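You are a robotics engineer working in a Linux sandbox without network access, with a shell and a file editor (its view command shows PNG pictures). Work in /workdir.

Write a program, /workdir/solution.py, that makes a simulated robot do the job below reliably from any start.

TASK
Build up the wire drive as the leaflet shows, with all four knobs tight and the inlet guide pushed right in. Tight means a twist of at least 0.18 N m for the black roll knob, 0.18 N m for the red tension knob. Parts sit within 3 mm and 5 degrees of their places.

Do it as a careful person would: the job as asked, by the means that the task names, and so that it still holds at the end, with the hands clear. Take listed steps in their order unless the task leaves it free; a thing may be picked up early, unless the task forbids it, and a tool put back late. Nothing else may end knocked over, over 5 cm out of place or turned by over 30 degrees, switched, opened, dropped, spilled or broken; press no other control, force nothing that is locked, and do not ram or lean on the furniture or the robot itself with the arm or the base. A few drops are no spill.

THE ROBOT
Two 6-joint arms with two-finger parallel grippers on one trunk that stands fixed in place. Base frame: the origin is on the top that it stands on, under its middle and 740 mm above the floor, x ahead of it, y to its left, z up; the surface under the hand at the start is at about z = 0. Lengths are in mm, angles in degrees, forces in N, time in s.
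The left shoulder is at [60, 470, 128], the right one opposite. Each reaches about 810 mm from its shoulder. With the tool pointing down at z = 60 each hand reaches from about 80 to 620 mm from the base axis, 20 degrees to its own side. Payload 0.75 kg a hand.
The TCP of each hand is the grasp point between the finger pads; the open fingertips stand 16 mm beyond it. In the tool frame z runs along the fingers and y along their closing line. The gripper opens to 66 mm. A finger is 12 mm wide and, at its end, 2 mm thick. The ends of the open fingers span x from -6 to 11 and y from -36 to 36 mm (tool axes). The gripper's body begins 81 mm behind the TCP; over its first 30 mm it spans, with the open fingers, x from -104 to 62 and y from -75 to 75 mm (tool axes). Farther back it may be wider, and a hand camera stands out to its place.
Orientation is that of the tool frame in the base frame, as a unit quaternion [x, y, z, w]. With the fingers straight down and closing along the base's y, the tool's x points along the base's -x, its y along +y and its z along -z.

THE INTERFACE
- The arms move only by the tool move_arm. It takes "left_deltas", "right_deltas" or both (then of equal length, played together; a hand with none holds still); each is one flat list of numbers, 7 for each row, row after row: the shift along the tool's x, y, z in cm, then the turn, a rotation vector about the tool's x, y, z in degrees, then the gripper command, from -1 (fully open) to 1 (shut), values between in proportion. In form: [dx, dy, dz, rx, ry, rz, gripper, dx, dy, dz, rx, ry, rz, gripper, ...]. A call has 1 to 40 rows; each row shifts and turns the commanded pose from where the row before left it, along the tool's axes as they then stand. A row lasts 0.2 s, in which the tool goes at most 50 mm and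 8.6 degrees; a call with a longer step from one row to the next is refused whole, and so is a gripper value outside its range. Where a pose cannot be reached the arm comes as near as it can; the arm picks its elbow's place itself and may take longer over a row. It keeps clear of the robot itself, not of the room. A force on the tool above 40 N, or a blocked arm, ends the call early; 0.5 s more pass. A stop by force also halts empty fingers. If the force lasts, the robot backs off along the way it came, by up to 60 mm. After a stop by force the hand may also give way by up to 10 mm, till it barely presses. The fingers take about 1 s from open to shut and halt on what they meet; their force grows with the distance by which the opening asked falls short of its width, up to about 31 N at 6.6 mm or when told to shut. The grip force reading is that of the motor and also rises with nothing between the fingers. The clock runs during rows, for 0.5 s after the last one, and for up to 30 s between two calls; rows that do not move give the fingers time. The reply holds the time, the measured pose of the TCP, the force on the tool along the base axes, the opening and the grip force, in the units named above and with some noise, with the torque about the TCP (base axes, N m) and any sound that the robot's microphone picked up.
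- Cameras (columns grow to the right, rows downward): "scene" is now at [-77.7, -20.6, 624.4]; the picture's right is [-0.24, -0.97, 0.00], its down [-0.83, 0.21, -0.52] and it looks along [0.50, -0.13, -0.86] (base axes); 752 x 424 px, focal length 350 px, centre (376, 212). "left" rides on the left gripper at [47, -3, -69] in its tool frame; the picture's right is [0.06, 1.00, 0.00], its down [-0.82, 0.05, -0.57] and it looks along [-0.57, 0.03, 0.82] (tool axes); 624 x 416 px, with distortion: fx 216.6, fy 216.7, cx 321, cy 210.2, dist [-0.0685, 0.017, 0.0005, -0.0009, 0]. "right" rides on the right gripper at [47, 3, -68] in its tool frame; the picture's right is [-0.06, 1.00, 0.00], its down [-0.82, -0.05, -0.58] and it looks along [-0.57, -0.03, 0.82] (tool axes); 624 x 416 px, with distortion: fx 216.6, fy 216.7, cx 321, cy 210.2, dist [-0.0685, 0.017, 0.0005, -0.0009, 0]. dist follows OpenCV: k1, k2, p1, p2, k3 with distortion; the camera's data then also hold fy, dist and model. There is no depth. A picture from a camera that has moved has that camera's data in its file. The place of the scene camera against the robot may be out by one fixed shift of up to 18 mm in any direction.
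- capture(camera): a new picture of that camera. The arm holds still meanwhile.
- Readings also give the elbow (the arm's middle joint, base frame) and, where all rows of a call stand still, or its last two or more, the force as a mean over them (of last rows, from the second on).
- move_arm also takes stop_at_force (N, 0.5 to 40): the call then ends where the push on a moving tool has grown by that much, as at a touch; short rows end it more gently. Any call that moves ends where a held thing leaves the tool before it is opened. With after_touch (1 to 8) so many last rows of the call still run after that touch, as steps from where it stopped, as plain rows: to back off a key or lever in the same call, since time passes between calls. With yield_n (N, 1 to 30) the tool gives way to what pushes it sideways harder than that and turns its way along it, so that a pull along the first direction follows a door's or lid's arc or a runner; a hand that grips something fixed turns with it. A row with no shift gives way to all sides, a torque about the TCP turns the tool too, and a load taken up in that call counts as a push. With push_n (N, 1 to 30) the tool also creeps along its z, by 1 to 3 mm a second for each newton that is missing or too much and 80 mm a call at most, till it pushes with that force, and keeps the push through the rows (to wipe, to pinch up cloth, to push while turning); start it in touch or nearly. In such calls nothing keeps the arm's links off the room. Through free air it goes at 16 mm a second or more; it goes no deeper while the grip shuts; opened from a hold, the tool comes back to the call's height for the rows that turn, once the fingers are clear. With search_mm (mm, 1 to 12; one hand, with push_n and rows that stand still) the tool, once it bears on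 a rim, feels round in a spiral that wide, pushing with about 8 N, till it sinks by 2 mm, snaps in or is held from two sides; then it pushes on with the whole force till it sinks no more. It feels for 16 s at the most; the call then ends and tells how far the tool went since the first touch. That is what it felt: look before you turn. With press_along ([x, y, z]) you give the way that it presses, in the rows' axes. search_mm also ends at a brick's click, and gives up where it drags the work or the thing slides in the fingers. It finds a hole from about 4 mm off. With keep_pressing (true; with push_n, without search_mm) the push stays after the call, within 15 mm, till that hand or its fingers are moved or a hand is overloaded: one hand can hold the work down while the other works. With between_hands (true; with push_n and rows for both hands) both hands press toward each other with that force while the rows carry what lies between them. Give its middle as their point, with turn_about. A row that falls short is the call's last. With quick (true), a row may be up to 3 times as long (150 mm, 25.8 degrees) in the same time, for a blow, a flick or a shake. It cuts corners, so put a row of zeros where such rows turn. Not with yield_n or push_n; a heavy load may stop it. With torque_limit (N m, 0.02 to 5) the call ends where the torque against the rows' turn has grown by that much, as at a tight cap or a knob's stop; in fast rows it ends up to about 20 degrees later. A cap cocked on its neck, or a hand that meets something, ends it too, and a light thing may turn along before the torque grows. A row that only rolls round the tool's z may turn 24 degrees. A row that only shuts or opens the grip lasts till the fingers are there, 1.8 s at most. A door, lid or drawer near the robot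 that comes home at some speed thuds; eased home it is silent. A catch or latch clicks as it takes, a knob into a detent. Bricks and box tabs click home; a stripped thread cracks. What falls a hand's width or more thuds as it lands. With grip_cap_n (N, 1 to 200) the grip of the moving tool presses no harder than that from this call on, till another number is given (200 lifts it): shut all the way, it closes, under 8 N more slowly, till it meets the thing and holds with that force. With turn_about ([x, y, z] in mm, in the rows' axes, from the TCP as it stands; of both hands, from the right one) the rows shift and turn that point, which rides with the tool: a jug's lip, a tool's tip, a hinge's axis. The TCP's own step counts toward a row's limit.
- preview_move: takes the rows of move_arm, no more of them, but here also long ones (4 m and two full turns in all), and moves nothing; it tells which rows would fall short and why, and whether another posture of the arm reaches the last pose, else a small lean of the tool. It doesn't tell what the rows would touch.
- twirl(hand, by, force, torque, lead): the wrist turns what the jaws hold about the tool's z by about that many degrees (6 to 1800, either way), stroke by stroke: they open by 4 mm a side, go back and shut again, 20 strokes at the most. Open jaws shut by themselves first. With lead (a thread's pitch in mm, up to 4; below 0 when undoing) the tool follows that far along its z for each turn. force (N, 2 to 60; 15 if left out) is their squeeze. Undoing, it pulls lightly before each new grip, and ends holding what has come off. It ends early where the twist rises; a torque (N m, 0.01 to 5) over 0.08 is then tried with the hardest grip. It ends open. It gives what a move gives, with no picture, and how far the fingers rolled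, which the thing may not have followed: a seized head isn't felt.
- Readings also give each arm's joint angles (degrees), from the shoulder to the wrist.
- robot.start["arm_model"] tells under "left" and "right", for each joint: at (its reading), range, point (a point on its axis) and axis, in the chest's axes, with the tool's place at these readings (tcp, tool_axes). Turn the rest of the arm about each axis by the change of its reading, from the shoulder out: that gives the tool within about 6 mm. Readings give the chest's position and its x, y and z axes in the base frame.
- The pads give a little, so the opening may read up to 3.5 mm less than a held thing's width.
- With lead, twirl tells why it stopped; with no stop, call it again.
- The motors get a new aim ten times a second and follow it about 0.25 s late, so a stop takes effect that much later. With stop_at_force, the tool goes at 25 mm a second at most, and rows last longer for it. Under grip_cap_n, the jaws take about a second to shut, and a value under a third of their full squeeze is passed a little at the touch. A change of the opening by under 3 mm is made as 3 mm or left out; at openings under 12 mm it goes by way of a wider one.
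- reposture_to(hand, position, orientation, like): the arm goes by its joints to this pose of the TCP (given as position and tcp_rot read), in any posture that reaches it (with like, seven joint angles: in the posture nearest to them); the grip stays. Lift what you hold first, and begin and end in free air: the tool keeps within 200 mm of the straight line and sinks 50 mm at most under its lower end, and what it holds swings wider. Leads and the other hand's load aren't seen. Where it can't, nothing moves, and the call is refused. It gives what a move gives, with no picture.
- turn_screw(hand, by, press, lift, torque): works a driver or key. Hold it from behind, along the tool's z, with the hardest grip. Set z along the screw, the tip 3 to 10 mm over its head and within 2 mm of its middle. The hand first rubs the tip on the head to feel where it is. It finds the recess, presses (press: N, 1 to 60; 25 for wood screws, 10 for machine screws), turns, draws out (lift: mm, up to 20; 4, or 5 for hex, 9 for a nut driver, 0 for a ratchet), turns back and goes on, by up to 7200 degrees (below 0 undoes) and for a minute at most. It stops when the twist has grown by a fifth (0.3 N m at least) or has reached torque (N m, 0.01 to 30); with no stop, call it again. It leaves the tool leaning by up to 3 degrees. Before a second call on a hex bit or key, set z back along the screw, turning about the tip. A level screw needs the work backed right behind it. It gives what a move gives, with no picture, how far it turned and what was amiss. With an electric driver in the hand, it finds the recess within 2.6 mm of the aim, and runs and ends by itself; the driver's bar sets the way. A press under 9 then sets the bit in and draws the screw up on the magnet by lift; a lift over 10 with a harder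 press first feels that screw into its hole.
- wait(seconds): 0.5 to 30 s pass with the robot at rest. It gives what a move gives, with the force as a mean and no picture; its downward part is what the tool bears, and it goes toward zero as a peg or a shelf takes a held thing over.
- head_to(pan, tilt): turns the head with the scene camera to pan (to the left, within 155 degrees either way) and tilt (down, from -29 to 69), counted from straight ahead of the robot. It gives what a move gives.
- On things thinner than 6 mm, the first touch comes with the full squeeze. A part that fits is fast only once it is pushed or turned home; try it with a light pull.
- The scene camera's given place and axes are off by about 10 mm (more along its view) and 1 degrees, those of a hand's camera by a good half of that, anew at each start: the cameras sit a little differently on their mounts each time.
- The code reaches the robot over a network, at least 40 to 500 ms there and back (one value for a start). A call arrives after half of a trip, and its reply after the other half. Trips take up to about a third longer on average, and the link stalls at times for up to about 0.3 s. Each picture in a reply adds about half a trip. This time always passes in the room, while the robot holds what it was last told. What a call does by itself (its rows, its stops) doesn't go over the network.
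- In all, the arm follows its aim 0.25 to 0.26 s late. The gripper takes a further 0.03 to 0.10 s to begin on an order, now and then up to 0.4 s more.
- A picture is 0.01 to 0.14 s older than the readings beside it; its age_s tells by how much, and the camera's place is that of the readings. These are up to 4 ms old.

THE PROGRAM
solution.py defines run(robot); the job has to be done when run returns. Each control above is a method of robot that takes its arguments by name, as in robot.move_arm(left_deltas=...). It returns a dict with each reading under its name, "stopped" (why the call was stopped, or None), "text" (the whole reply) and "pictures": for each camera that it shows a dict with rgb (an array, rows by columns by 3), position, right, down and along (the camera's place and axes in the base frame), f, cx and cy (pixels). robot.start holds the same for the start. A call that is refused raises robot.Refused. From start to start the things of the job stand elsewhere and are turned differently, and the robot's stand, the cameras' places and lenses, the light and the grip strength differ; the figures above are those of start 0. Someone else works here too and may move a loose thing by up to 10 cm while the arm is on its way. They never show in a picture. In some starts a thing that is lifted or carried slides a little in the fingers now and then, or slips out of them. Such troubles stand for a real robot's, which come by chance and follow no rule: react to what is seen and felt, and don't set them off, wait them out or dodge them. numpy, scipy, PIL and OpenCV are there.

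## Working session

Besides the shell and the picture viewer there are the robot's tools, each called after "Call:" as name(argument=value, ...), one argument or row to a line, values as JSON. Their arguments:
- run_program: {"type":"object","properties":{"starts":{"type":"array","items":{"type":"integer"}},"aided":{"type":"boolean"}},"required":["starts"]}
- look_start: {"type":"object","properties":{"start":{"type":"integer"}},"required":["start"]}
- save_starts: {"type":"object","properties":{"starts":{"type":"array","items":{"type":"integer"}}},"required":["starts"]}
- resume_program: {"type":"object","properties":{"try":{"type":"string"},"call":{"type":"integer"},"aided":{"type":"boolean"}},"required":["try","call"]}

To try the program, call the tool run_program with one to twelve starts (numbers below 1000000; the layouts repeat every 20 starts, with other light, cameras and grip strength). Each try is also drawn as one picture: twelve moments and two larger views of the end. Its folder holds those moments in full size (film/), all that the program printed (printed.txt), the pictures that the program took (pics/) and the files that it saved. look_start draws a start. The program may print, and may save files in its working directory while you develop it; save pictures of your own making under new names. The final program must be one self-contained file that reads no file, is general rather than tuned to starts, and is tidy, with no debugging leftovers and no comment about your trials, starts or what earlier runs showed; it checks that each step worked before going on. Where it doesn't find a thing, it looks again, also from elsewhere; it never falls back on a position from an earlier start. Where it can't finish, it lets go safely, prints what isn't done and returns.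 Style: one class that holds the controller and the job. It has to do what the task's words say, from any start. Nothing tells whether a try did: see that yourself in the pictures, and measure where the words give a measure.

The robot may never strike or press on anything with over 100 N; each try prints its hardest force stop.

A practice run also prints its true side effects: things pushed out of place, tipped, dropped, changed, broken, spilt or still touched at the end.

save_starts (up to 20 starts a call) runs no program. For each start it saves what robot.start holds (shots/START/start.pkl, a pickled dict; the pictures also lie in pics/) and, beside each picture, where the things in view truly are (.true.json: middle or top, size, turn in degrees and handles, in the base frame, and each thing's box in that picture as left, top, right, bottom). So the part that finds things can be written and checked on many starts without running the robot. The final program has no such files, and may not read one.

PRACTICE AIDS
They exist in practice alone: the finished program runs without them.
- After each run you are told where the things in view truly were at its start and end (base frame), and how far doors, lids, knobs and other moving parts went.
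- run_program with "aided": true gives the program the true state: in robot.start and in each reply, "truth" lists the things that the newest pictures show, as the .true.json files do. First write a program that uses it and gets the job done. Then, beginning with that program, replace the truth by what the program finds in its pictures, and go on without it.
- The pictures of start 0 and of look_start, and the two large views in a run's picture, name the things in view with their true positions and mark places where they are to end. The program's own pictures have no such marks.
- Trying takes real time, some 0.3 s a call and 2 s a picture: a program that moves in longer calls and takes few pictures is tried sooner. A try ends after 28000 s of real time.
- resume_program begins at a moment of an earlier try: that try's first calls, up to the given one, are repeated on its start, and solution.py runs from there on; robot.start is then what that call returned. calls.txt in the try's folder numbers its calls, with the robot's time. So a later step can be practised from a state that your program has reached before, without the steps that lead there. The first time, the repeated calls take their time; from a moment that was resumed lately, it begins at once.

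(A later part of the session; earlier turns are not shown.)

```bash
cd /workdir/src; sed -n 1,330p e_job.py
```

```text
    def begin(self):
        """Finds the drive, the leaflet and the parts, and learns how the arms truly stand."""
        for hand in SIDE:
            self.move(hand, self.rest_pose(hand))
        for pan, tilt in HEAD_POSES:
            self.now = self.robot.head_to(pan=pan, tilt=tilt)
            view = self.look('scene')
            drive, score = find_drive(view)
            self.note('drive %.2f' % score, 'leaflet %.2f' % find_leaflet(view)[1])
            if score > 0.25:
                break
        else:
            raise RuntimeError('the drive is not in sight')
        self.state[:4] = *drive[:3, 3], yaw_of(drive)
        self.leaflet = placed(LEAFLET, find_leaflet(view)[0])
        for hand in SIDE:
            self.calibrate(hand)
            self.park(hand)
        self.scene_error = shift(*(self.drive()[:2, 3] - drive[:2, 3] - [3, 0]))
        self.leaflet = placed(self.leaflet, self.scene_error)
        self.survey()

    # ------------------------------------------------------------ the loose parts

    def see_standing(self, view, kind, pose, colour, screens):
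        """A part on the table as its edges show it near that pose, scored by its colours and edges."""
        doubt, best = spread(2, 2, 0.7, 0.3, 0.3, 6 if PERIOD[kind] else 0.01), (pose, 0.0)
        for x, y in ((0, 0), (2, 0), (-2, 0), (0, 2), (0, -2)):
            best = max(best, self.see_shape(view, kind, shift(x, y) @ pose, doubt, screens), key=lambda fit: fit[1])
            if best[1] > 0.9 * CLEARNESS[kind] or colour < 0.5:
                break
        clearness = min(1.1, best[1] / CLEARNESS[kind])
        return dict(kind=kind, pose=levelled(best[0]), clearness=clearness, score=colour * clearness)

    def notice(self, view, wanted=None):
        """Brings the list of loose parts up to date with this picture; the wanted one stays only if it is seen."""
        def credible(part):
            expected = wanted is not None and part['kind'] == wanted['kind'] and overlap(part, wanted)
            plain = part['clearness'] > 0.55 if expected else part['clearness'] > 0.7 and part['score'] > 0.42
            return plain and in_workspace(part) and gap_to(built, middle_of(part))[0] > 5
        built, eye = placed(DRIVE + self.fitted, self.drive()), view['pose'][:3, 3]
        view['clear'] = view['free'] & ~covered(view, built + self.leaflet)
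        found, kept = find_parts(view, {step['kind'] for step in self.steps}), []
        for part in self.loose:
            kind, shown = part['kind'], seen_at(view, view['clear'], hull(shape_of(part))).mean()
            if part is wanted or shown > 0.9 and np.linalg.norm(middle_of(part) - eye) < 1.8 * eye[2]:
                turns = (0, -10, 10) if PERIOD[kind] else (0,)
                matches = [best_match(view, kind, part['pose'] @ turn('z', angle), 9, turns)
                           for angle in ((0, 180) if kind == 'pressure arm' else (0,))]
                found += [(kind, pose, max(colour, 0.5 + colour / 10)) for pose, colour in matches if colour > 0.15]
                if part is wanted or max(colour for _, colour in matches) < 0.25:
                    continue
            kept.append(part)
        seen = list(filter(credible, (self.see_standing(view, *sighting, built) for sighting in found)))
        if wanted: self.note('loose', [(p['kind'], p['pose'][:3, 3], round(yaw_of(p['pose'])), round(p['score'], 2)) for p in sorted(seen, key=lambda p: -p['score']) if overlap(p, wanted)][:1])
        kept = [part for part in kept if not any(new['kind'] == part['kind'] and overlap(new, part) for new in seen)]
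        self.loose = []
        for part in sorted(kept + seen, key=lambda p: -p['score'] - 0.3 * (p['kind'] == 'pressure arm')):
            if not any(overlap(part, other) for other in self.loose):
                self.loose.append(part)

    def forget(self, part):
        self.loose = [other for other in self.loose if not overlap(part, other)]

    def missing(self):
        """The kinds of which fewer parts are known than are still needed."""
        needed, known = [step['kind'] for step in self.steps], [part['kind'] for part in self.loose]
        return {kind for kind in needed if known.count(kind) < needed.count(kind)}

    def survey(self, thorough=False):
        """Looks the table over with the head, and then with the hands for as long as parts are missing."""
        for hand in SIDE:
            self.park(hand)
        self.notice(self.look('scene'))
        self.note('survey', self.missing(), [(p['kind'][:7], *p['pose'][:2, 3].round(), round(p['score'], 2)) for p in self.loose])
        for hand in SIDE:
            for x, y, heading in SURVEY_VIEWS:
                if (thorough or self.missing()) and self.visit(hand, [x, -y * SIDE[hand], 0], heading, 60, 300):
                    self.notice(self.look(hand))
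                    self.note('survey', hand, x, y, self.missing(), len(self.loose))
            self.park(hand)

    def see_shape(self, view, kind, pose, doubt, screens=(), reach=5):
        """Fits a part's edges in the picture; returns its pose and the share of them that was found."""
        def fit(shape):
            return fit_edges(view, lambda at: visible_edges(view, shape, at, hidden),
                             inv(view['pose']) @ pose, doubt, (), (reach, 3, 2, 2))
        hidden = placed(screens, inv(pose))
        shapes = [SHAPES[kind]] + [ROLLED_INLET] * (kind == 'inlet guide')
        found, _, share = max(map(fit, shapes), key=lambda result: result[2])
        return view['pose'] @ found, share

    def see_loose(self, hand, part):
        """Looks at a part from nearby; returns it as now seen, or None if it is not there."""
        self.notice(self.look(hand), part)
        return next((other for other in self.loose if other['kind'] == part['kind']
                     and np.linalg.norm(middle_of(other) - middle_of(part)) < 25), None)

    def holds(self, hand):
        return self.held[hand] is not None and -5 < self.width(hand) - self.held[hand]['width'] < 3

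    def see_held(self, hand, view):
        """Finds how the held part sits in the fingers; returns whether the picture shows it."""
        if not self.holds(hand):
            raise RuntimeError('the part is not in the fingers')
        part, tool = self.held[hand], view['pose'] @ inv(self.mount(hand))
        kind = part['kind']
        doubt = spread_at(spread(2, 0.5, 1.5, 1, 0.7 if 'knob' in kind else 3, 1.5), part['grip'])
        pose, share = self.see_shape(view, kind, tool @ part['grip'], doubt)
        if share < 0.8 * CLEARNESS[kind]:
            fits = [self.see_shape(view, kind, tool @ slide @ part['grip'], doubt) for slide in SLIDES]
            pose, share = max([(pose, share)] + [fit for fit in fits if fit[1] > share + 0.12], key=lambda fit: fit[1])
        self.note('held', kind, 'share %.2f' % share, untwist(inv(tool) @ pose @ inv(part['grip'])), 'w', self.width(hand))
        if share < 0.6 * CLEARNESS[kind]:
            return False
        part['grip'] = inv(tool) @ pose
        return True

    def outward(self, step):
        """The way out of the step's seat, in the base's axes."""
        return self.drive()[:3, :3] @ step['out']

    def see_seated(self, plan, step):
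        """Whether the step's part is seen on its seat; if so, the plan gets the seat and the part's gap from it."""
        kind, out, view = step['kind'], self.outward(step), self.look(plan['hand'])
        drive = self.see_drive(plan['hand'], view, placed(SHAPES[kind], self.drive() @ step['seat']))
        seat, fits = drive @ step['seat'], []
        for gap in np.arange(0, step['depth'], 3.5):
            play = 0.3 + gap / 10
            doubt = spread(0.3, 0.3, 2.3, play, play, 12 if kind == 'inlet guide' else play)
            fits.append(self.see_shape(view, kind, shift(*out * gap) @ seat,
                                       spread_at(doubt, inv(LYING)) if kind == 'inlet guide' else doubt,
                                       placed(self.fitted + BLOCKS, drive), 4))
        pose, share = max(fits, key=lambda fit: fit[1])
        middle = hull(SHAPES[kind]).mean(0)
        miss = apply(pose, middle) - apply(seat, middle)
        self.note('seated %.1f share %.2f' % (miss @ out, share))
        if share < 0.66 * CLEARNESS[kind]:
            return False
        plan['seat'], plan['gap'] = shift(*miss - (miss @ out) * out) @ seat, miss @ out
        return True

    # ------------------------------------------------------------ choosing how to hold a part

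    def strain(self, hand, tool):
        """A cost for a pose of the tool that grows near the ends of the arm's range."""
        q = self.solve(hand, tool, 3)
        if q is None:
            return np.inf
        return (max(0, 55 - q[2]) / 15 + max(0, 42 - q[2]) / 4 + max(0, abs(q[5]) - 120) / 30
                + max(0, q[2] - 140) / 4 + max(0, q[0] - 73) / 2)

    def stances(self, hand, kind, grip, pose, way, obstacles, taking=False):
        """The tool's poses with their costs, cheapest first, in which it can hold a part there and leave that way."""
        found = []
        for angle in range(0, 360, PERIOD[kind] or 15):
            square = pose @ turn('z', angle) @ inv(grip['pose'])
            pivot = shift(*(square @ FINGERTIPS)[:3, 3])
            for skew in grip['skews'] if taking else (0,):
                tool = pivot @ turn('z', skew) @ inv(pivot) @ square
                cost = (self.strain(hand, tool) + self.strain(hand, shift(*way) @ tool)) / 2 + abs(skew) / 3
                found += [(cost, tool)] * int(cost < np.inf)
        if not found:
            return []
        room = np.minimum(*[self.room([shift(*way * share) @ tool for _, tool in found], grip['width'] + 9, obstacles)
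                            for share in (0, 0.5)])
        return sorted([(cost + max(0, 6 - gap) / 2, tool) for (cost, tool), gap in zip(found, room) if gap > -0.5],
                      key=lambda stance: stance[0])

    def options(self, kind, pose, way, obstacles, among=None):
        """The stances of each hand and grip (by its number) that can hold a part there; all of them to take it."""
        keys = [(hand, n) for hand in SIDE for n in range(len(GRIPS[kind]))] if among is None else among
        found = {(hand, n): self.stances(hand, kind, GRIPS[kind][n], pose, way, obstacles, among is None)
                 for hand, n in keys}
        return {key: stances for key, stances in found.items() if stances}

    def seat_options(self, step):
        among = [(hand, n) for hand in SIDE for n, grip in enumerate(GRIPS[step['kind']]) if grip['fits']]
        options = self.options(step['kind'], self.drive() @ step['seat'], self.outward(step) * (step['depth'] + 8),
                               self.obstacles(), among)
        return {key: [(2 * cost, tool) for cost, tool in stances] for key, stances in options.items()}

    def take_options(self, part):
        return self.options(part['kind'], part['pose'], LIFT, self.obstacles(part))

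    @staticmethod
    def pairings(part, takes, puts, cost=0.0):
        """A plan for each hand and grip that can both take the part and put it."""
        ways, cost = GRIPS[part['kind']], cost + 10 * max(0, 0.6 - part['score'])
        return [dict(part=part, hand=hand, grip=ways[n], takes=takes[hand, n], puts=puts[hand, n],
                     cost=cost + ways[n]['cost'] + takes[hand, n][0][0] + puts[hand, n][0][0])
                for hand, n in takes if (hand, n) in puts]

    @staticmethod
    def free_spots(kind, obstacles, near):
        """Poses on the table, the nearest first, at which a part would stand well clear of other things."""
        corners = hull(SHAPES[kind])
        places = np.mgrid[140:480:20, -340:341:20, 10:11].reshape(3, -1).T
        places = places[gap_to(obstacles, places) > np.linalg.norm(np.ptp(corners, axis=0)[:2]) / 2 + 30]
        spots = []
        for place in places[np.argsort(np.linalg.norm(places - near, axis=1))]:
            if all(np.linalg.norm(place - other) > 40 for other in spots):
                spots.append(place)
        return [shift(x, y) @ turn('z', angle) @ shift(*-corners.mean(0)[:2])
                for x, y, _ in spots for angle in range(0, PERIOD[kind] or 1, 45)]

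    def detours(self, part, seats, avoid=()):
        """Plans that set the part down at a free place from which it can be brought to its seat."""
        takes, obstacles, plans = self.take_options(part), self.obstacles(part), []
        for spot in self.free_spots(part['kind'], [*obstacles, *avoid], [220, 0, 0]) if takes else ():
            onward = self.pairings(part, self.options(part['kind'], spot, LIFT, obstacles, seats), seats)
            if onward:
                puts = self.options(part['kind'], spot, LIFT, obstacles, takes)
                plans += self.pairings(part, takes, puts, 5 + min(plan['cost'] for plan in onward))
            if len(plans) > 60:
                break
        return [dict(plan, staging=True) for plan in plans]

    def clearings(self, part):
        """Plans that move a neighbour out of the way of a part."""
        plans, hemmed = [], len(self.take_options(part))
        for other in self.loose:
            steps = [step for step in self.steps if step['kind'] == other['kind']]
            if other is not part and steps and apart(other['pose'], part['pose']) < 150:
                gain = len(self.options(part['kind'], part['pose'], LIFT, self.obstacles(part, other))) - hemmed
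                cost = apart(other['pose'], part['pose']) / 20 + 10 * (gain == 0)
                detours = self.detours(other, self.seat_options(steps[0]), [rod(110, 0, 20, 'wood', part['pose'])])
                plans += [dict(plan, cost=plan['cost'] + cost) for plan in detours]
        return plans

    def allowed(self, hand, stances):
        """The first of the stances that the arm can take without meeting the robot itself."""
        self.park(OTHER[hand])
        for _, tool in stances[:6]:
            path = self.path(hand, self.raised(hand, tool, 150), 120)
            if self.robot_allows(hand, path + self.path(hand, tool, 60, path[-1])):
                return tool
        return None

    def first_allowed(self, plans):
        for plan in sorted(plans, key=lambda plan: plan['cost'])[:10]:
            plan['take'] = self.allowed(plan['hand'], plan['takes'])
            plan['put'] = None if plan['take'] is None else self.allowed(plan['hand'], plan['puts'])
            if plan['put'] is not None:
                return plan
        return None

    def choose(self, step):
        """The best plan that brings a part to the step's seat, or helps toward that; None if there is none."""
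        seats, parts = self.seat_options(step), [part for part in self.loose if part['kind'] == step['kind']][:3]
        direct = [plan for part in parts for plan in self.pairings(part, self.take_options(part), seats)]
        return (self.first_allowed([plan for plan in direct if plan['cost'] < 5])
                or self.first_allowed(direct + [plan for part in parts for plan in self.detours(part, seats)])
                or self.first_allowed([plan for part in parts for plan in self.clearings(part)]))

    # ------------------------------------------------------------ taking and setting down

    def grasp(self, hand, kind, grip, tool):
        """Lowers the open fingers round a part and shuts them on it."""
        free = True
        if self.tool(hand)[2, 3] > tool[2, 3] + 12:
            self.set_jaws(hand, grip['width'] + 13)
            self.settle(hand, self.above(hand, tool, 28), 1.5, 2)
            free = self.move(hand, self.above(hand, tool, 4), 8, stop_at_force=20)
        if free:
            self.settle(hand, tool, 0.9, 7)
        self.note('at grasp', untwist(inv(tool) @ self.tool(hand)))
        if not free or apart(tool, self.tool(hand)) > 5.5:
            self.relax(hand)
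            self.rise(hand)
            raise RuntimeError('the fingers met something on their way down')
        self.set_jaws(hand, 0, hold=2)
        seen = inv(self.tool(hand)) @ tool @ grip['pose']
        self.held[hand] = dict(kind=kind, width=grip['width'], meant=grip, on_seat=False,
                               grip=shift(y=(grip['pose'] - seen)[1, 3]) @ seen)
        if not self.holds(hand):
            raise RuntimeError('the fingers did not get hold of the part')

    def take(self, plan):
        """Picks the part up; returns False if it no longer lies as the plan has it."""
        hand, grip = plan['hand'], plan['grip']
        self.set_jaws(hand, grip['width'] + 26)
        self.travel(hand, shift(*LIFT) @ plan['take'])
        part = self.see_loose(hand, plan['part'])
        if part is None:
            if self.missing():
                self.survey()
            return False
        stances = self.stances(hand, part['kind'], grip, part['pose'], LIFT, self.obstacles(part), True)
        tools = [tool for _, tool in stances if apart(tool, plan['take']) < 20
                 and np.linalg.norm(untwist(inv(tool) @ plan['take'])[3:]) < (15 if PERIOD[part['kind']] else 8)]
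        if not tools:
            return False
        self.grasp(hand, part['kind'], grip, tools[0])
        self.forget(part)
        self.move(hand, shift(z=20) @ tools[0], 6, hold=2)
        self.check_grip(hand, self.look(hand))
        return True

    def check_grip(self, hand, view):
        """Makes sure that the held part is seen, and has not slid too far in the fingers to be fitted."""
        if not self.see_held(hand, view):
            raise RuntimeError('it does not show how the part sits in the fingers')
        part = self.held[hand]
        slid = inv(part['meant']['pose']) @ part['grip']
        aside, askew = (3, 5) if 'knob' in part['kind'] else (12, 16)
        if np.hypot(*slid[:2, 3]) > aside or tilt_of(slid) > askew:
            raise RuntimeError('the part sits badly in the fingers')

    def rise(self, hand):
        self.move(hand, self.raised(hand, self.tool(hand), self.tool(hand)[2, 3] + LIFT[2]), 8, hold=2)

    def let_go(self, hand):
        """Takes the push off the part, opens the fingers a little and lifts them clear."""
        self.relax(hand)
        self.set_jaws(hand, self.width(hand) + 10, hold=2)
        self.held[hand] = None
        self.rise(hand)

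    def set_down(self, hand, tool):
        """Puts the held part on the table, with the tool in that pose."""
        self.travel(hand, shift(*LIFT) @ tool)
        part = self.held[hand]
        self.see_held(hand, self.look(hand))
        lowest = hull(placed(SHAPES[part['kind']], tool @ part['grip']))[:, 2].min()
        self.move(hand, shift(z=8 - lowest) @ tool, 8, stop_at_force=20)
        self.move(hand, shift(z=-1 - lowest) @ tool, 2, stop_at_force=15)
        place = levelled(self.tool(hand) @ part['grip'])
        self.note('set down', untwist(self.tool(hand) @ part['grip']), self.now[hand + '_wrist_force'])
        place[2, 3] = 0
```

```bash
cd /workdir/src; sed -n 331,602p e_job.py; cat dev.py
```

```text
        self.let_go(hand)
        self.loose.append(dict(kind=part['kind'], pose=place, score=0.9))
        self.see_loose(hand, self.loose[-1])

    def put_aside(self, hand):
        """Sets the held part down at the nearest free place."""
        part, obstacles = self.held[hand], self.obstacles()
        for spot in self.free_spots(part['kind'], obstacles, self.tool(hand)[:3, 3]):
            stances = self.stances(hand, part['kind'], part['meant'], spot, LIFT, obstacles)
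            tool = self.allowed(hand, [stance for stance in stances if stance[0] < 1.5])
            if tool is not None:
                return self.set_down(hand, tool)
        raise RuntimeError('there is no place to set the part down')

    def empty_hands(self):
        """Leaves both hands empty and clear of the things."""
        for hand in SIDE:
            if self.holds(hand) and not self.held[hand]['on_seat']:
                self.put_aside(hand)
            elif self.held[hand] is not None:
                self.let_go(hand)

    # ------------------------------------------------------------ fitting

    def aim(self, hand, step):
        """Looks at the held part and the drive; returns the part's seat, turned as the part is held."""
        view, part = self.look(hand), self.held[hand]
        self.check_grip(hand, view)
        drive = self.see_drive(hand, view, placed(SHAPES[part['kind']], self.tool(hand) @ part['grip']))
        seat = drive @ step['seat']
        angle, period = yaw_of(inv(seat) @ self.tool(hand) @ part['grip']), PERIOD[part['kind']]
        return seat @ turn('z', angle - (wrap(angle, period) if period else 0))

    def lead(self, hand, step, seat, gap, pace=6, **options):
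        """Brings the held part to that distance from its seat."""
        self.move(hand, shift(*self.outward(step) * gap) @ seat @ inv(self.held[hand]['grip']), pace, **options)

    def offset(self, hand, step, seat):
        """How far the held part still is from its seat, and how far its leading end lies to the side."""
        end = [0, -28.8, 8] if step['kind'] == 'inlet guide' else [0, 0, 0]
        miss = apply(self.tool(hand) @ self.held[hand]['grip'], end) - apply(seat, end)
        return miss @ self.outward(step), np.linalg.norm(np.cross(miss, self.outward(step)))

    def line_up(self, hand, step, seat):
        """Brings the part to the mouth of its seat, always from one side, so that friction plays no tricks."""
        for attempt in range(8):
            for gap in (9, 5, 1.5)[attempt == 0:]:
                self.lead(hand, step, seat, step['depth'] + gap)
            self.note('lined', untwist(inv(seat) @ self.tool(hand) @ self.held[hand]['grip']), '%.1f' % self.offset(hand, step, seat)[1])
            gap, aside = self.offset(hand, step, seat)
            if gap > step['depth'] + 8 and self.outward(step) @ self.now[hand + '_wrist_force'] > 10:
                self.back_out(hand, step, 15)
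                raise RuntimeError('something is in the way of the seat')
            if aside < 0.8 + 0.1 * attempt:
                break

    def back_out(self, hand, step, distance):
        """Takes the push off the held part and draws it straight back."""
        self.relax(hand)
        for share in (1, 0.7, 0.4):
            goal = shift(*self.outward(step) * distance * share) @ self.tool(hand)
            if self.solve(hand, goal, 1) is not None:
                return self.move(hand, goal, 6)

    def hover(self, plan, step):
        """Brings the hand to where it has the seat before it, well clear of the drive."""
        tool = shift(*self.outward(step) * (step['depth'] + 8)) @ plan['put']
        self.travel(plan['hand'], self.raised(plan['hand'], tool, tool[2, 3] + 12))

    def stand_over(self, plan, step, higher=0):
        """Brings the empty hand over the seat and what may stand on it, and opens it wide."""
        height = plan['put'][2, 3] + LIFT[2] + plan.get('gap', step['depth']) * step['out'][2] + higher
        self.travel(plan['hand'], self.raised(plan['hand'], plan['put'], height))
        self.set_jaws(plan['hand'], plan['grip']['width'] + 26)

    def inspect(self, plan, step):
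        """Looks for the step's part on its seat, from several places if need be; returns whether it is there."""
        self.park(OTHER[plan['hand']])
        for higher in (0, 25):
            self.stand_over(plan, step, higher)
            if self.see_seated(plan, step):
                return True
        self.set_jaws(plan['hand'], 66)
        return any(self.visit(plan['hand'], (self.drive() @ step['seat'])[:3, 3], heading, 60, 170)
                   and self.see_seated(plan, step) for heading in (0, 60, 120))

    def start_thread(self, hand):
        """Gives a knob its first turn; returns whether it then holds against a light pull."""
        self.press(hand, -UP, 3, self.rolling(hand, np.linspace(self.roll(hand), STROKE[1], 16)[1:]))
        before = self.tool(hand)
        self.press(hand, UP, 5, hold=3)
        self.note('pulled %.1f' % (self.tool(hand) - before)[2, 3], self.now[hand + '_wrist_force'])
        return self.holds(hand) and apart(before, self.tool(hand)) < 5

    def enter(self, plan, step):
        """Starts the held part on its seat."""
        hand = plan['hand']
        for attempt in range(5):
            self.hover(plan, step)
            self.lead(hand, step, self.aim(hand, step), step['depth'] + 8)
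            seat = plan['seat'] = self.aim(hand, step)
            self.line_up(hand, step, seat)
            if step['out'] is LEFT:
                self.lead(hand, step, seat, step['depth'] - 7, 2, stop_at_force=15)
            if 'knob' in step['kind'] and attempt == 0:
                self.press(hand, -UP, 4, hold=6)
            else:
                self.press(hand, -self.outward(step), 8, search_mm=3 if attempt < 2 else 6)
            self.see_held(hand, self.look(hand))
            self.note('pressed', untwist(inv(seat) @ self.tool(hand) @ self.held[hand]['grip']), self.now[hand + '_wrist_force'])
            gap = self.offset(hand, step, seat)[0]
            if self.start_thread(hand) if 'knob' in step['kind'] else gap < 0.62 * step['depth']:
                self.held[hand]['on_seat'], plan['gap'] = True, gap
                return
            self.back_out(hand, step, max(0, step['depth'] + 10 - self.offset(hand, step, seat)[0]))
        raise RuntimeError('the part does not go onto its seat')

    def regrip(self, plan, step):
        """Takes hold of a part that stands on its seat."""
        hand = plan['hand']
        self.see_seated(plan, step)
        tool = shift(*(plan['seat'] - plan['put'] @ plan['grip']['pose'])[:3, 3]) @ plan['put']
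        self.grasp(hand, step['kind'], plan['grip'], shift(*plan['gap'] * self.outward(step)) @ tool)
        self.held[hand]['on_seat'] = True
        plan['seat'] = tool @ plan['grip']['pose']

    def work_home(self, plan, step):
        """Pushes a started part home; a round one is turned to and fro, and the inlet guide pushed firmly."""
        hand = plan['hand']
        if not self.holds(hand):
            self.regrip(plan, step)
        seat, firm = plan['seat'], step['kind'] == 'inlet guide'
        turns = np.array([4, 8, 12, 8, 4, 0, -4, -8, -12, -8, -4, 0]) * (not PERIOD[step['kind']])
        for force in (14, 20) if firm else (5, 8, 10):
            gap = self.offset(hand, step, seat)[0]
            if gap < 1.5 and not firm:
                break
            if gap > 3 and tilt_of(inv(seat) @ self.tool(hand) @ self.held[hand]['grip']) > 2 and not firm:
                self.relax(hand)
                self.lead(hand, step, seat, gap, 2, stop_at_force=20)
            grip = self.held[hand]['grip']
            path = [self.solve(hand, self.tool(hand) @ grip @ turn('z', angle) @ inv(grip), 0) for angle in turns]
            self.press(hand, -self.outward(step), force, [q for q in path if q is not None])
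            self.see_held(hand, self.look(hand))
            self.note('worked', force, untwist(inv(seat) @ self.tool(hand) @ self.held[hand]['grip']), self.now[hand + '_wrist_force'])
        plan['gap'] = max(0, self.offset(hand, step, seat)[0])
        self.let_go(hand)
        if not self.inspect(plan, step) or plan['gap'] > (2 if firm else 2.8):
            raise RuntimeError('the part is not seen to be home')

    def tighten(self, hand):
        """Turns a knob on in small steps, till it is amply tight or the fingers slip; returns the highest twist."""
        start, peak = self.tool(hand), 0.0
        for _ in range(14):
            self.roll_to(hand, self.roll(hand) + 4, 2, hold=2)
            felt = -np.dot(self.now[hand + '_moment'], self.tool(hand)[:3, 2])
            self.note('  twist %.2f' % felt, 'roll %.0f' % self.roll(hand), 'drift %.1f' % apart(start, self.tool(hand)))
            slipping = apart(start, self.tool(hand)) > 1.3 or TIGHT + TWIST_DOUBT < peak > felt + 0.03
            peak = max(peak, felt)
            if peak > TIGHT + 1.6 * TWIST_DOUBT or slipping or self.roll(hand) > STROKE[1]:
                break
        return peak

    def screw_home(self, plan, step):
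        """Turns a started knob down, stroke by stroke, till it is tight."""
        hand = plan['hand']
        self.relax(hand)
        for _ in range(14):
            self.set_jaws(hand, plan['grip']['width'] + 11, hold=1)
            self.held[hand] = None
            if not self.roll_to(hand, STROKE[0]):
                raise RuntimeError('the open fingers met something')
            self.regrip(plan, step)
            start = self.tool(hand)
            free = self.roll_to(hand, STROKE[1], 23 if plan['gap'] > 2.2 else 14, torque_limit=0.12)
            self.note('stroke', 'roll %.0f' % self.roll(hand), self.now[hand + '_wrist_force'], self.width(hand), self.now[hand + '_grasp_force'], 'drift %.1f' % apart(start, self.tool(hand)))
            plan['gap'] = max(0, plan['gap'] - THREAD_PITCH * (self.roll(hand) - STROKE[0]) / 360)
            if not free:
                if self.holds(hand) and plan['gap'] < 2.5 and self.tighten(hand) > TIGHT + TWIST_DOUBT:
                    return self.let_go(hand)
                self.relax(hand)
            if not self.holds(hand) or np.hypot(*(self.tool(hand) - start)[:2, 3]) > 3:
                raise RuntimeError('the fingers slipped on the knob')
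        raise RuntimeError('the knob does not get tight')

    # ------------------------------------------------------------ the job

    def fetch(self, step):
        """Gets the step's part into a hand that can fit it; returns the plan, or None if there is none."""
        surveys = 0
        if self.missing():
            self.survey()
        for _ in range(14):
            plan = self.choose(step)
            if plan is None:
                self.note('no plan')
                if surveys == 3:
                    break
                self.survey(thorough=surveys == 1)
                surveys += 1
                continue
            self.note('plan', plan['hand'], plan['part']['kind'], 'cost %.1f' % plan['cost'], 'STAGE' if plan.get('staging') else 'fit', 'tilt %.0f' % tilt_of(plan['take'] @ DOWN), plan['take'][:3, 3], plan['put'][:3, 3])
            if not self.take(plan):
                continue
            if plan.get('staging'):
                self.set_down(plan['hand'], plan['put'])
                continue
            if 'knob' in step['kind']:
                roll = SIDE[plan['hand']] * self.solve(plan['hand'], plan['put'], -5)[5]
                plan['put'] = plan['put'] @ turn('z', STROKE[0] - roll)
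            return plan
        return None

    def is_started(self, plan, step):
        """After a setback: whether a part has got onto the step's seat. If so, the hand is brought over it."""
        started = 'gap' in plan and (self.inspect(plan, step) or 'knob' in step['kind'])
        if not started and self.missing():
            self.survey()
            started = step['kind'] in self.missing() and self.inspect(plan, step)
        if started:
            self.stand_over(plan, step)
        return started

    def install(self, step):
        """Fits the step's part and sees that it is home, trying anew after each setback."""
        plan = None
        for _ in range(8):
            try:
                self.empty_hands()
                if plan is None or not self.is_started(plan, step):
                    plan = None
                    plan = self.fetch(step)
                    if plan is None:
                        break
                    self.enter(plan, step)
                return self.screw_home(plan, step) if 'knob' in step['kind'] else self.work_home(plan, step)
            except (RuntimeError, self.robot.Refused) as setback:
                print('%s: %s' % (step['kind'], setback))
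                self.note('SETBACK')
        raise RuntimeError('the %s could not be fitted' % step['kind'])

    def build(self):
        try:
            self.begin()
            self.carry_on()
        except (RuntimeError, self.robot.Refused) as setback:
            print('Stopped: %s.' % setback)
        self.withdraw()

    def carry_on(self):
        while self.steps:
            step = self.steps[0]
            self.note('== STEP', step['kind'], step['seat'][:3, 3], 't=%.0f' % self.now['time_s'])
            self.install(step)
            self.fitted += placed(SHAPES[step['kind']], step['seat'])
            self.steps.pop(0)

    def withdraw(self):
        """Lets go of what is held, takes the hands away and tells how the job stands."""
        for action in (self.empty_hands, lambda: self.park('left'), lambda: self.park('right')):
            try:
                action()
            except (RuntimeError, self.robot.Refused) as setback:
                print('While withdrawing: %s.' % setback)
        left = ', '.join(step['kind'] for step in self.steps)
        print('Not fitted: %s.' % left if left else 'The drive is built.')

    def note(self, *words):
        print('  ', *words)





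import pickle, time, base64, zlib
np.set_printoptions(precision=2, suppress=True, linewidth=200, legacy='1.25')
class Spy:
    def __init__(s, r, log): s.r, s.log, s.start, s.Refused, s.truth, s.n, s.last = r, log, r.start, r.Refused, None, 0, 0
    def __getattr__(s, name):
        def call(**kw):
            s.n += 1; s.made = getattr(s, 'made', 0) if 'made' in s.__dict__ else 0; s.made += 1
            if s.made > 1250: raise KeyError('budget')
            rep = getattr(s.r, name)(**kw)
            if name == 'preview_move':
                s.log.append(dict(kind=name, args=kw, n=s.n, text=rep if isinstance(rep, str) else rep.get('text')))
                return rep
            if rep.get('truth'): s.truth = rep['truth']
            if name != 'capture':
                s.last = s.n
                s.log.append(dict(kind=name, args=kw, n=s.n, r={k: v for k, v in rep.items() if k != 'pictures'}))
                odd = [k + ': ' + str(v) for k, v in rep.items() if 'joints allow' not in k and not k.startswith(('left_', 'right_', 'chest', 'head', 'time_s', 'text', 'pictures', 'truth', 'stops so far')) and v is not None]
                odd = [o.replace('; the commanded pose is now the measured one', '').replace('stopped: stopped in ', '').replace('it sank and bears again, or is held from two sides', 'SANK').replace(' tool went since the first touch', '') for o in odd if not o.startswith('stopped in row')]
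                if odd: print('    [c%d t=%.0f]' % (s.n, rep['time_s']), *odd)
            return rep
        return call
SKIP = ('robot', 'now', 'log')
class Dev(WireDriveBuilder):
    tag = None
    def __init__(s, robot):
        s.log = []; super().__init__(Spy(robot, s.log))
    def look(s, camera):
        v = super().look(camera)
        s.npic = getattr(s, 'npic', -1) + 1
        e = {k: x for k, x in v.items() if k not in ('edges', 'free', 'like', 'clear', 'rgb')}
        e['png'] = cv2.imencode('.webp', v['rgb'], [cv2.IMWRITE_WEBP_QUALITY, 97])[1].tobytes()
        s.log.append(dict(kind='pic', h=camera, tag=s.tag, no=s.npic, view=e, state=s.state.copy(), truth=s.robot.truth, wood=s.wood[camera], held=pickle.loads(pickle.dumps(s.held)),
                          r={k: x for k, x in s.now.items() if k not in ('pictures', 'text', 'arm_model')}, tool=s.tool(camera) if camera in SIDE else None, mount=s.mount(camera) if camera in SIDE else None))
        s.lastpic = len(s.log) - 1
        return v
    def see_fingers(s, hand):
        r = super().see_fingers(hand); r < 0.8 and print('fingers', hand, '%.2f' % r, s.arm_errors(hand)[6:]); return r
    def see_drive(s, hand, view, screens):
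        pose = super().see_drive(hand, view, screens); s.log[s.lastpic].update(drive=pose, cam=view['pose']); return pose
    def note(s, *w): print('  #%d' % getattr(s, 'npic', -1), *w)
    def snap(s, label):
        s.log.append(dict(kind='snap', label=label, call=s.robot.last, r={k: x for k, x in s.now.items() if k not in ('pictures', 'text', 'arm_model')}, data=zlib.compress(pickle.dumps({k: v for k, v in s.__dict__.items() if k not in SKIP}))))
    def restore(s, text, call):
        s.__dict__.update(pickle.loads(zlib.decompress(base64.b64decode(text)))); s.robot.n = s.robot.last = call; s.steps = STEPS[12 - len(s.steps):]
    def install(s, step):
        s.snap(12 - len(s.steps)); return super().install(step)
    def save(s):
        pickle.dump(s.log, open('log.pkl', 'wb')); print('END' + ' ' * 3000)
    def things(s, name):
        t = s.robot.truth; t = t['things'] if isinstance(t, dict) else t
        return [x for x in t if name in x['name']]
def run(robot):
    b = Dev(robot)
    try: experiment(b)
    except Exception:
        import traceback; print(traceback.format_exc())
    b.save()
```

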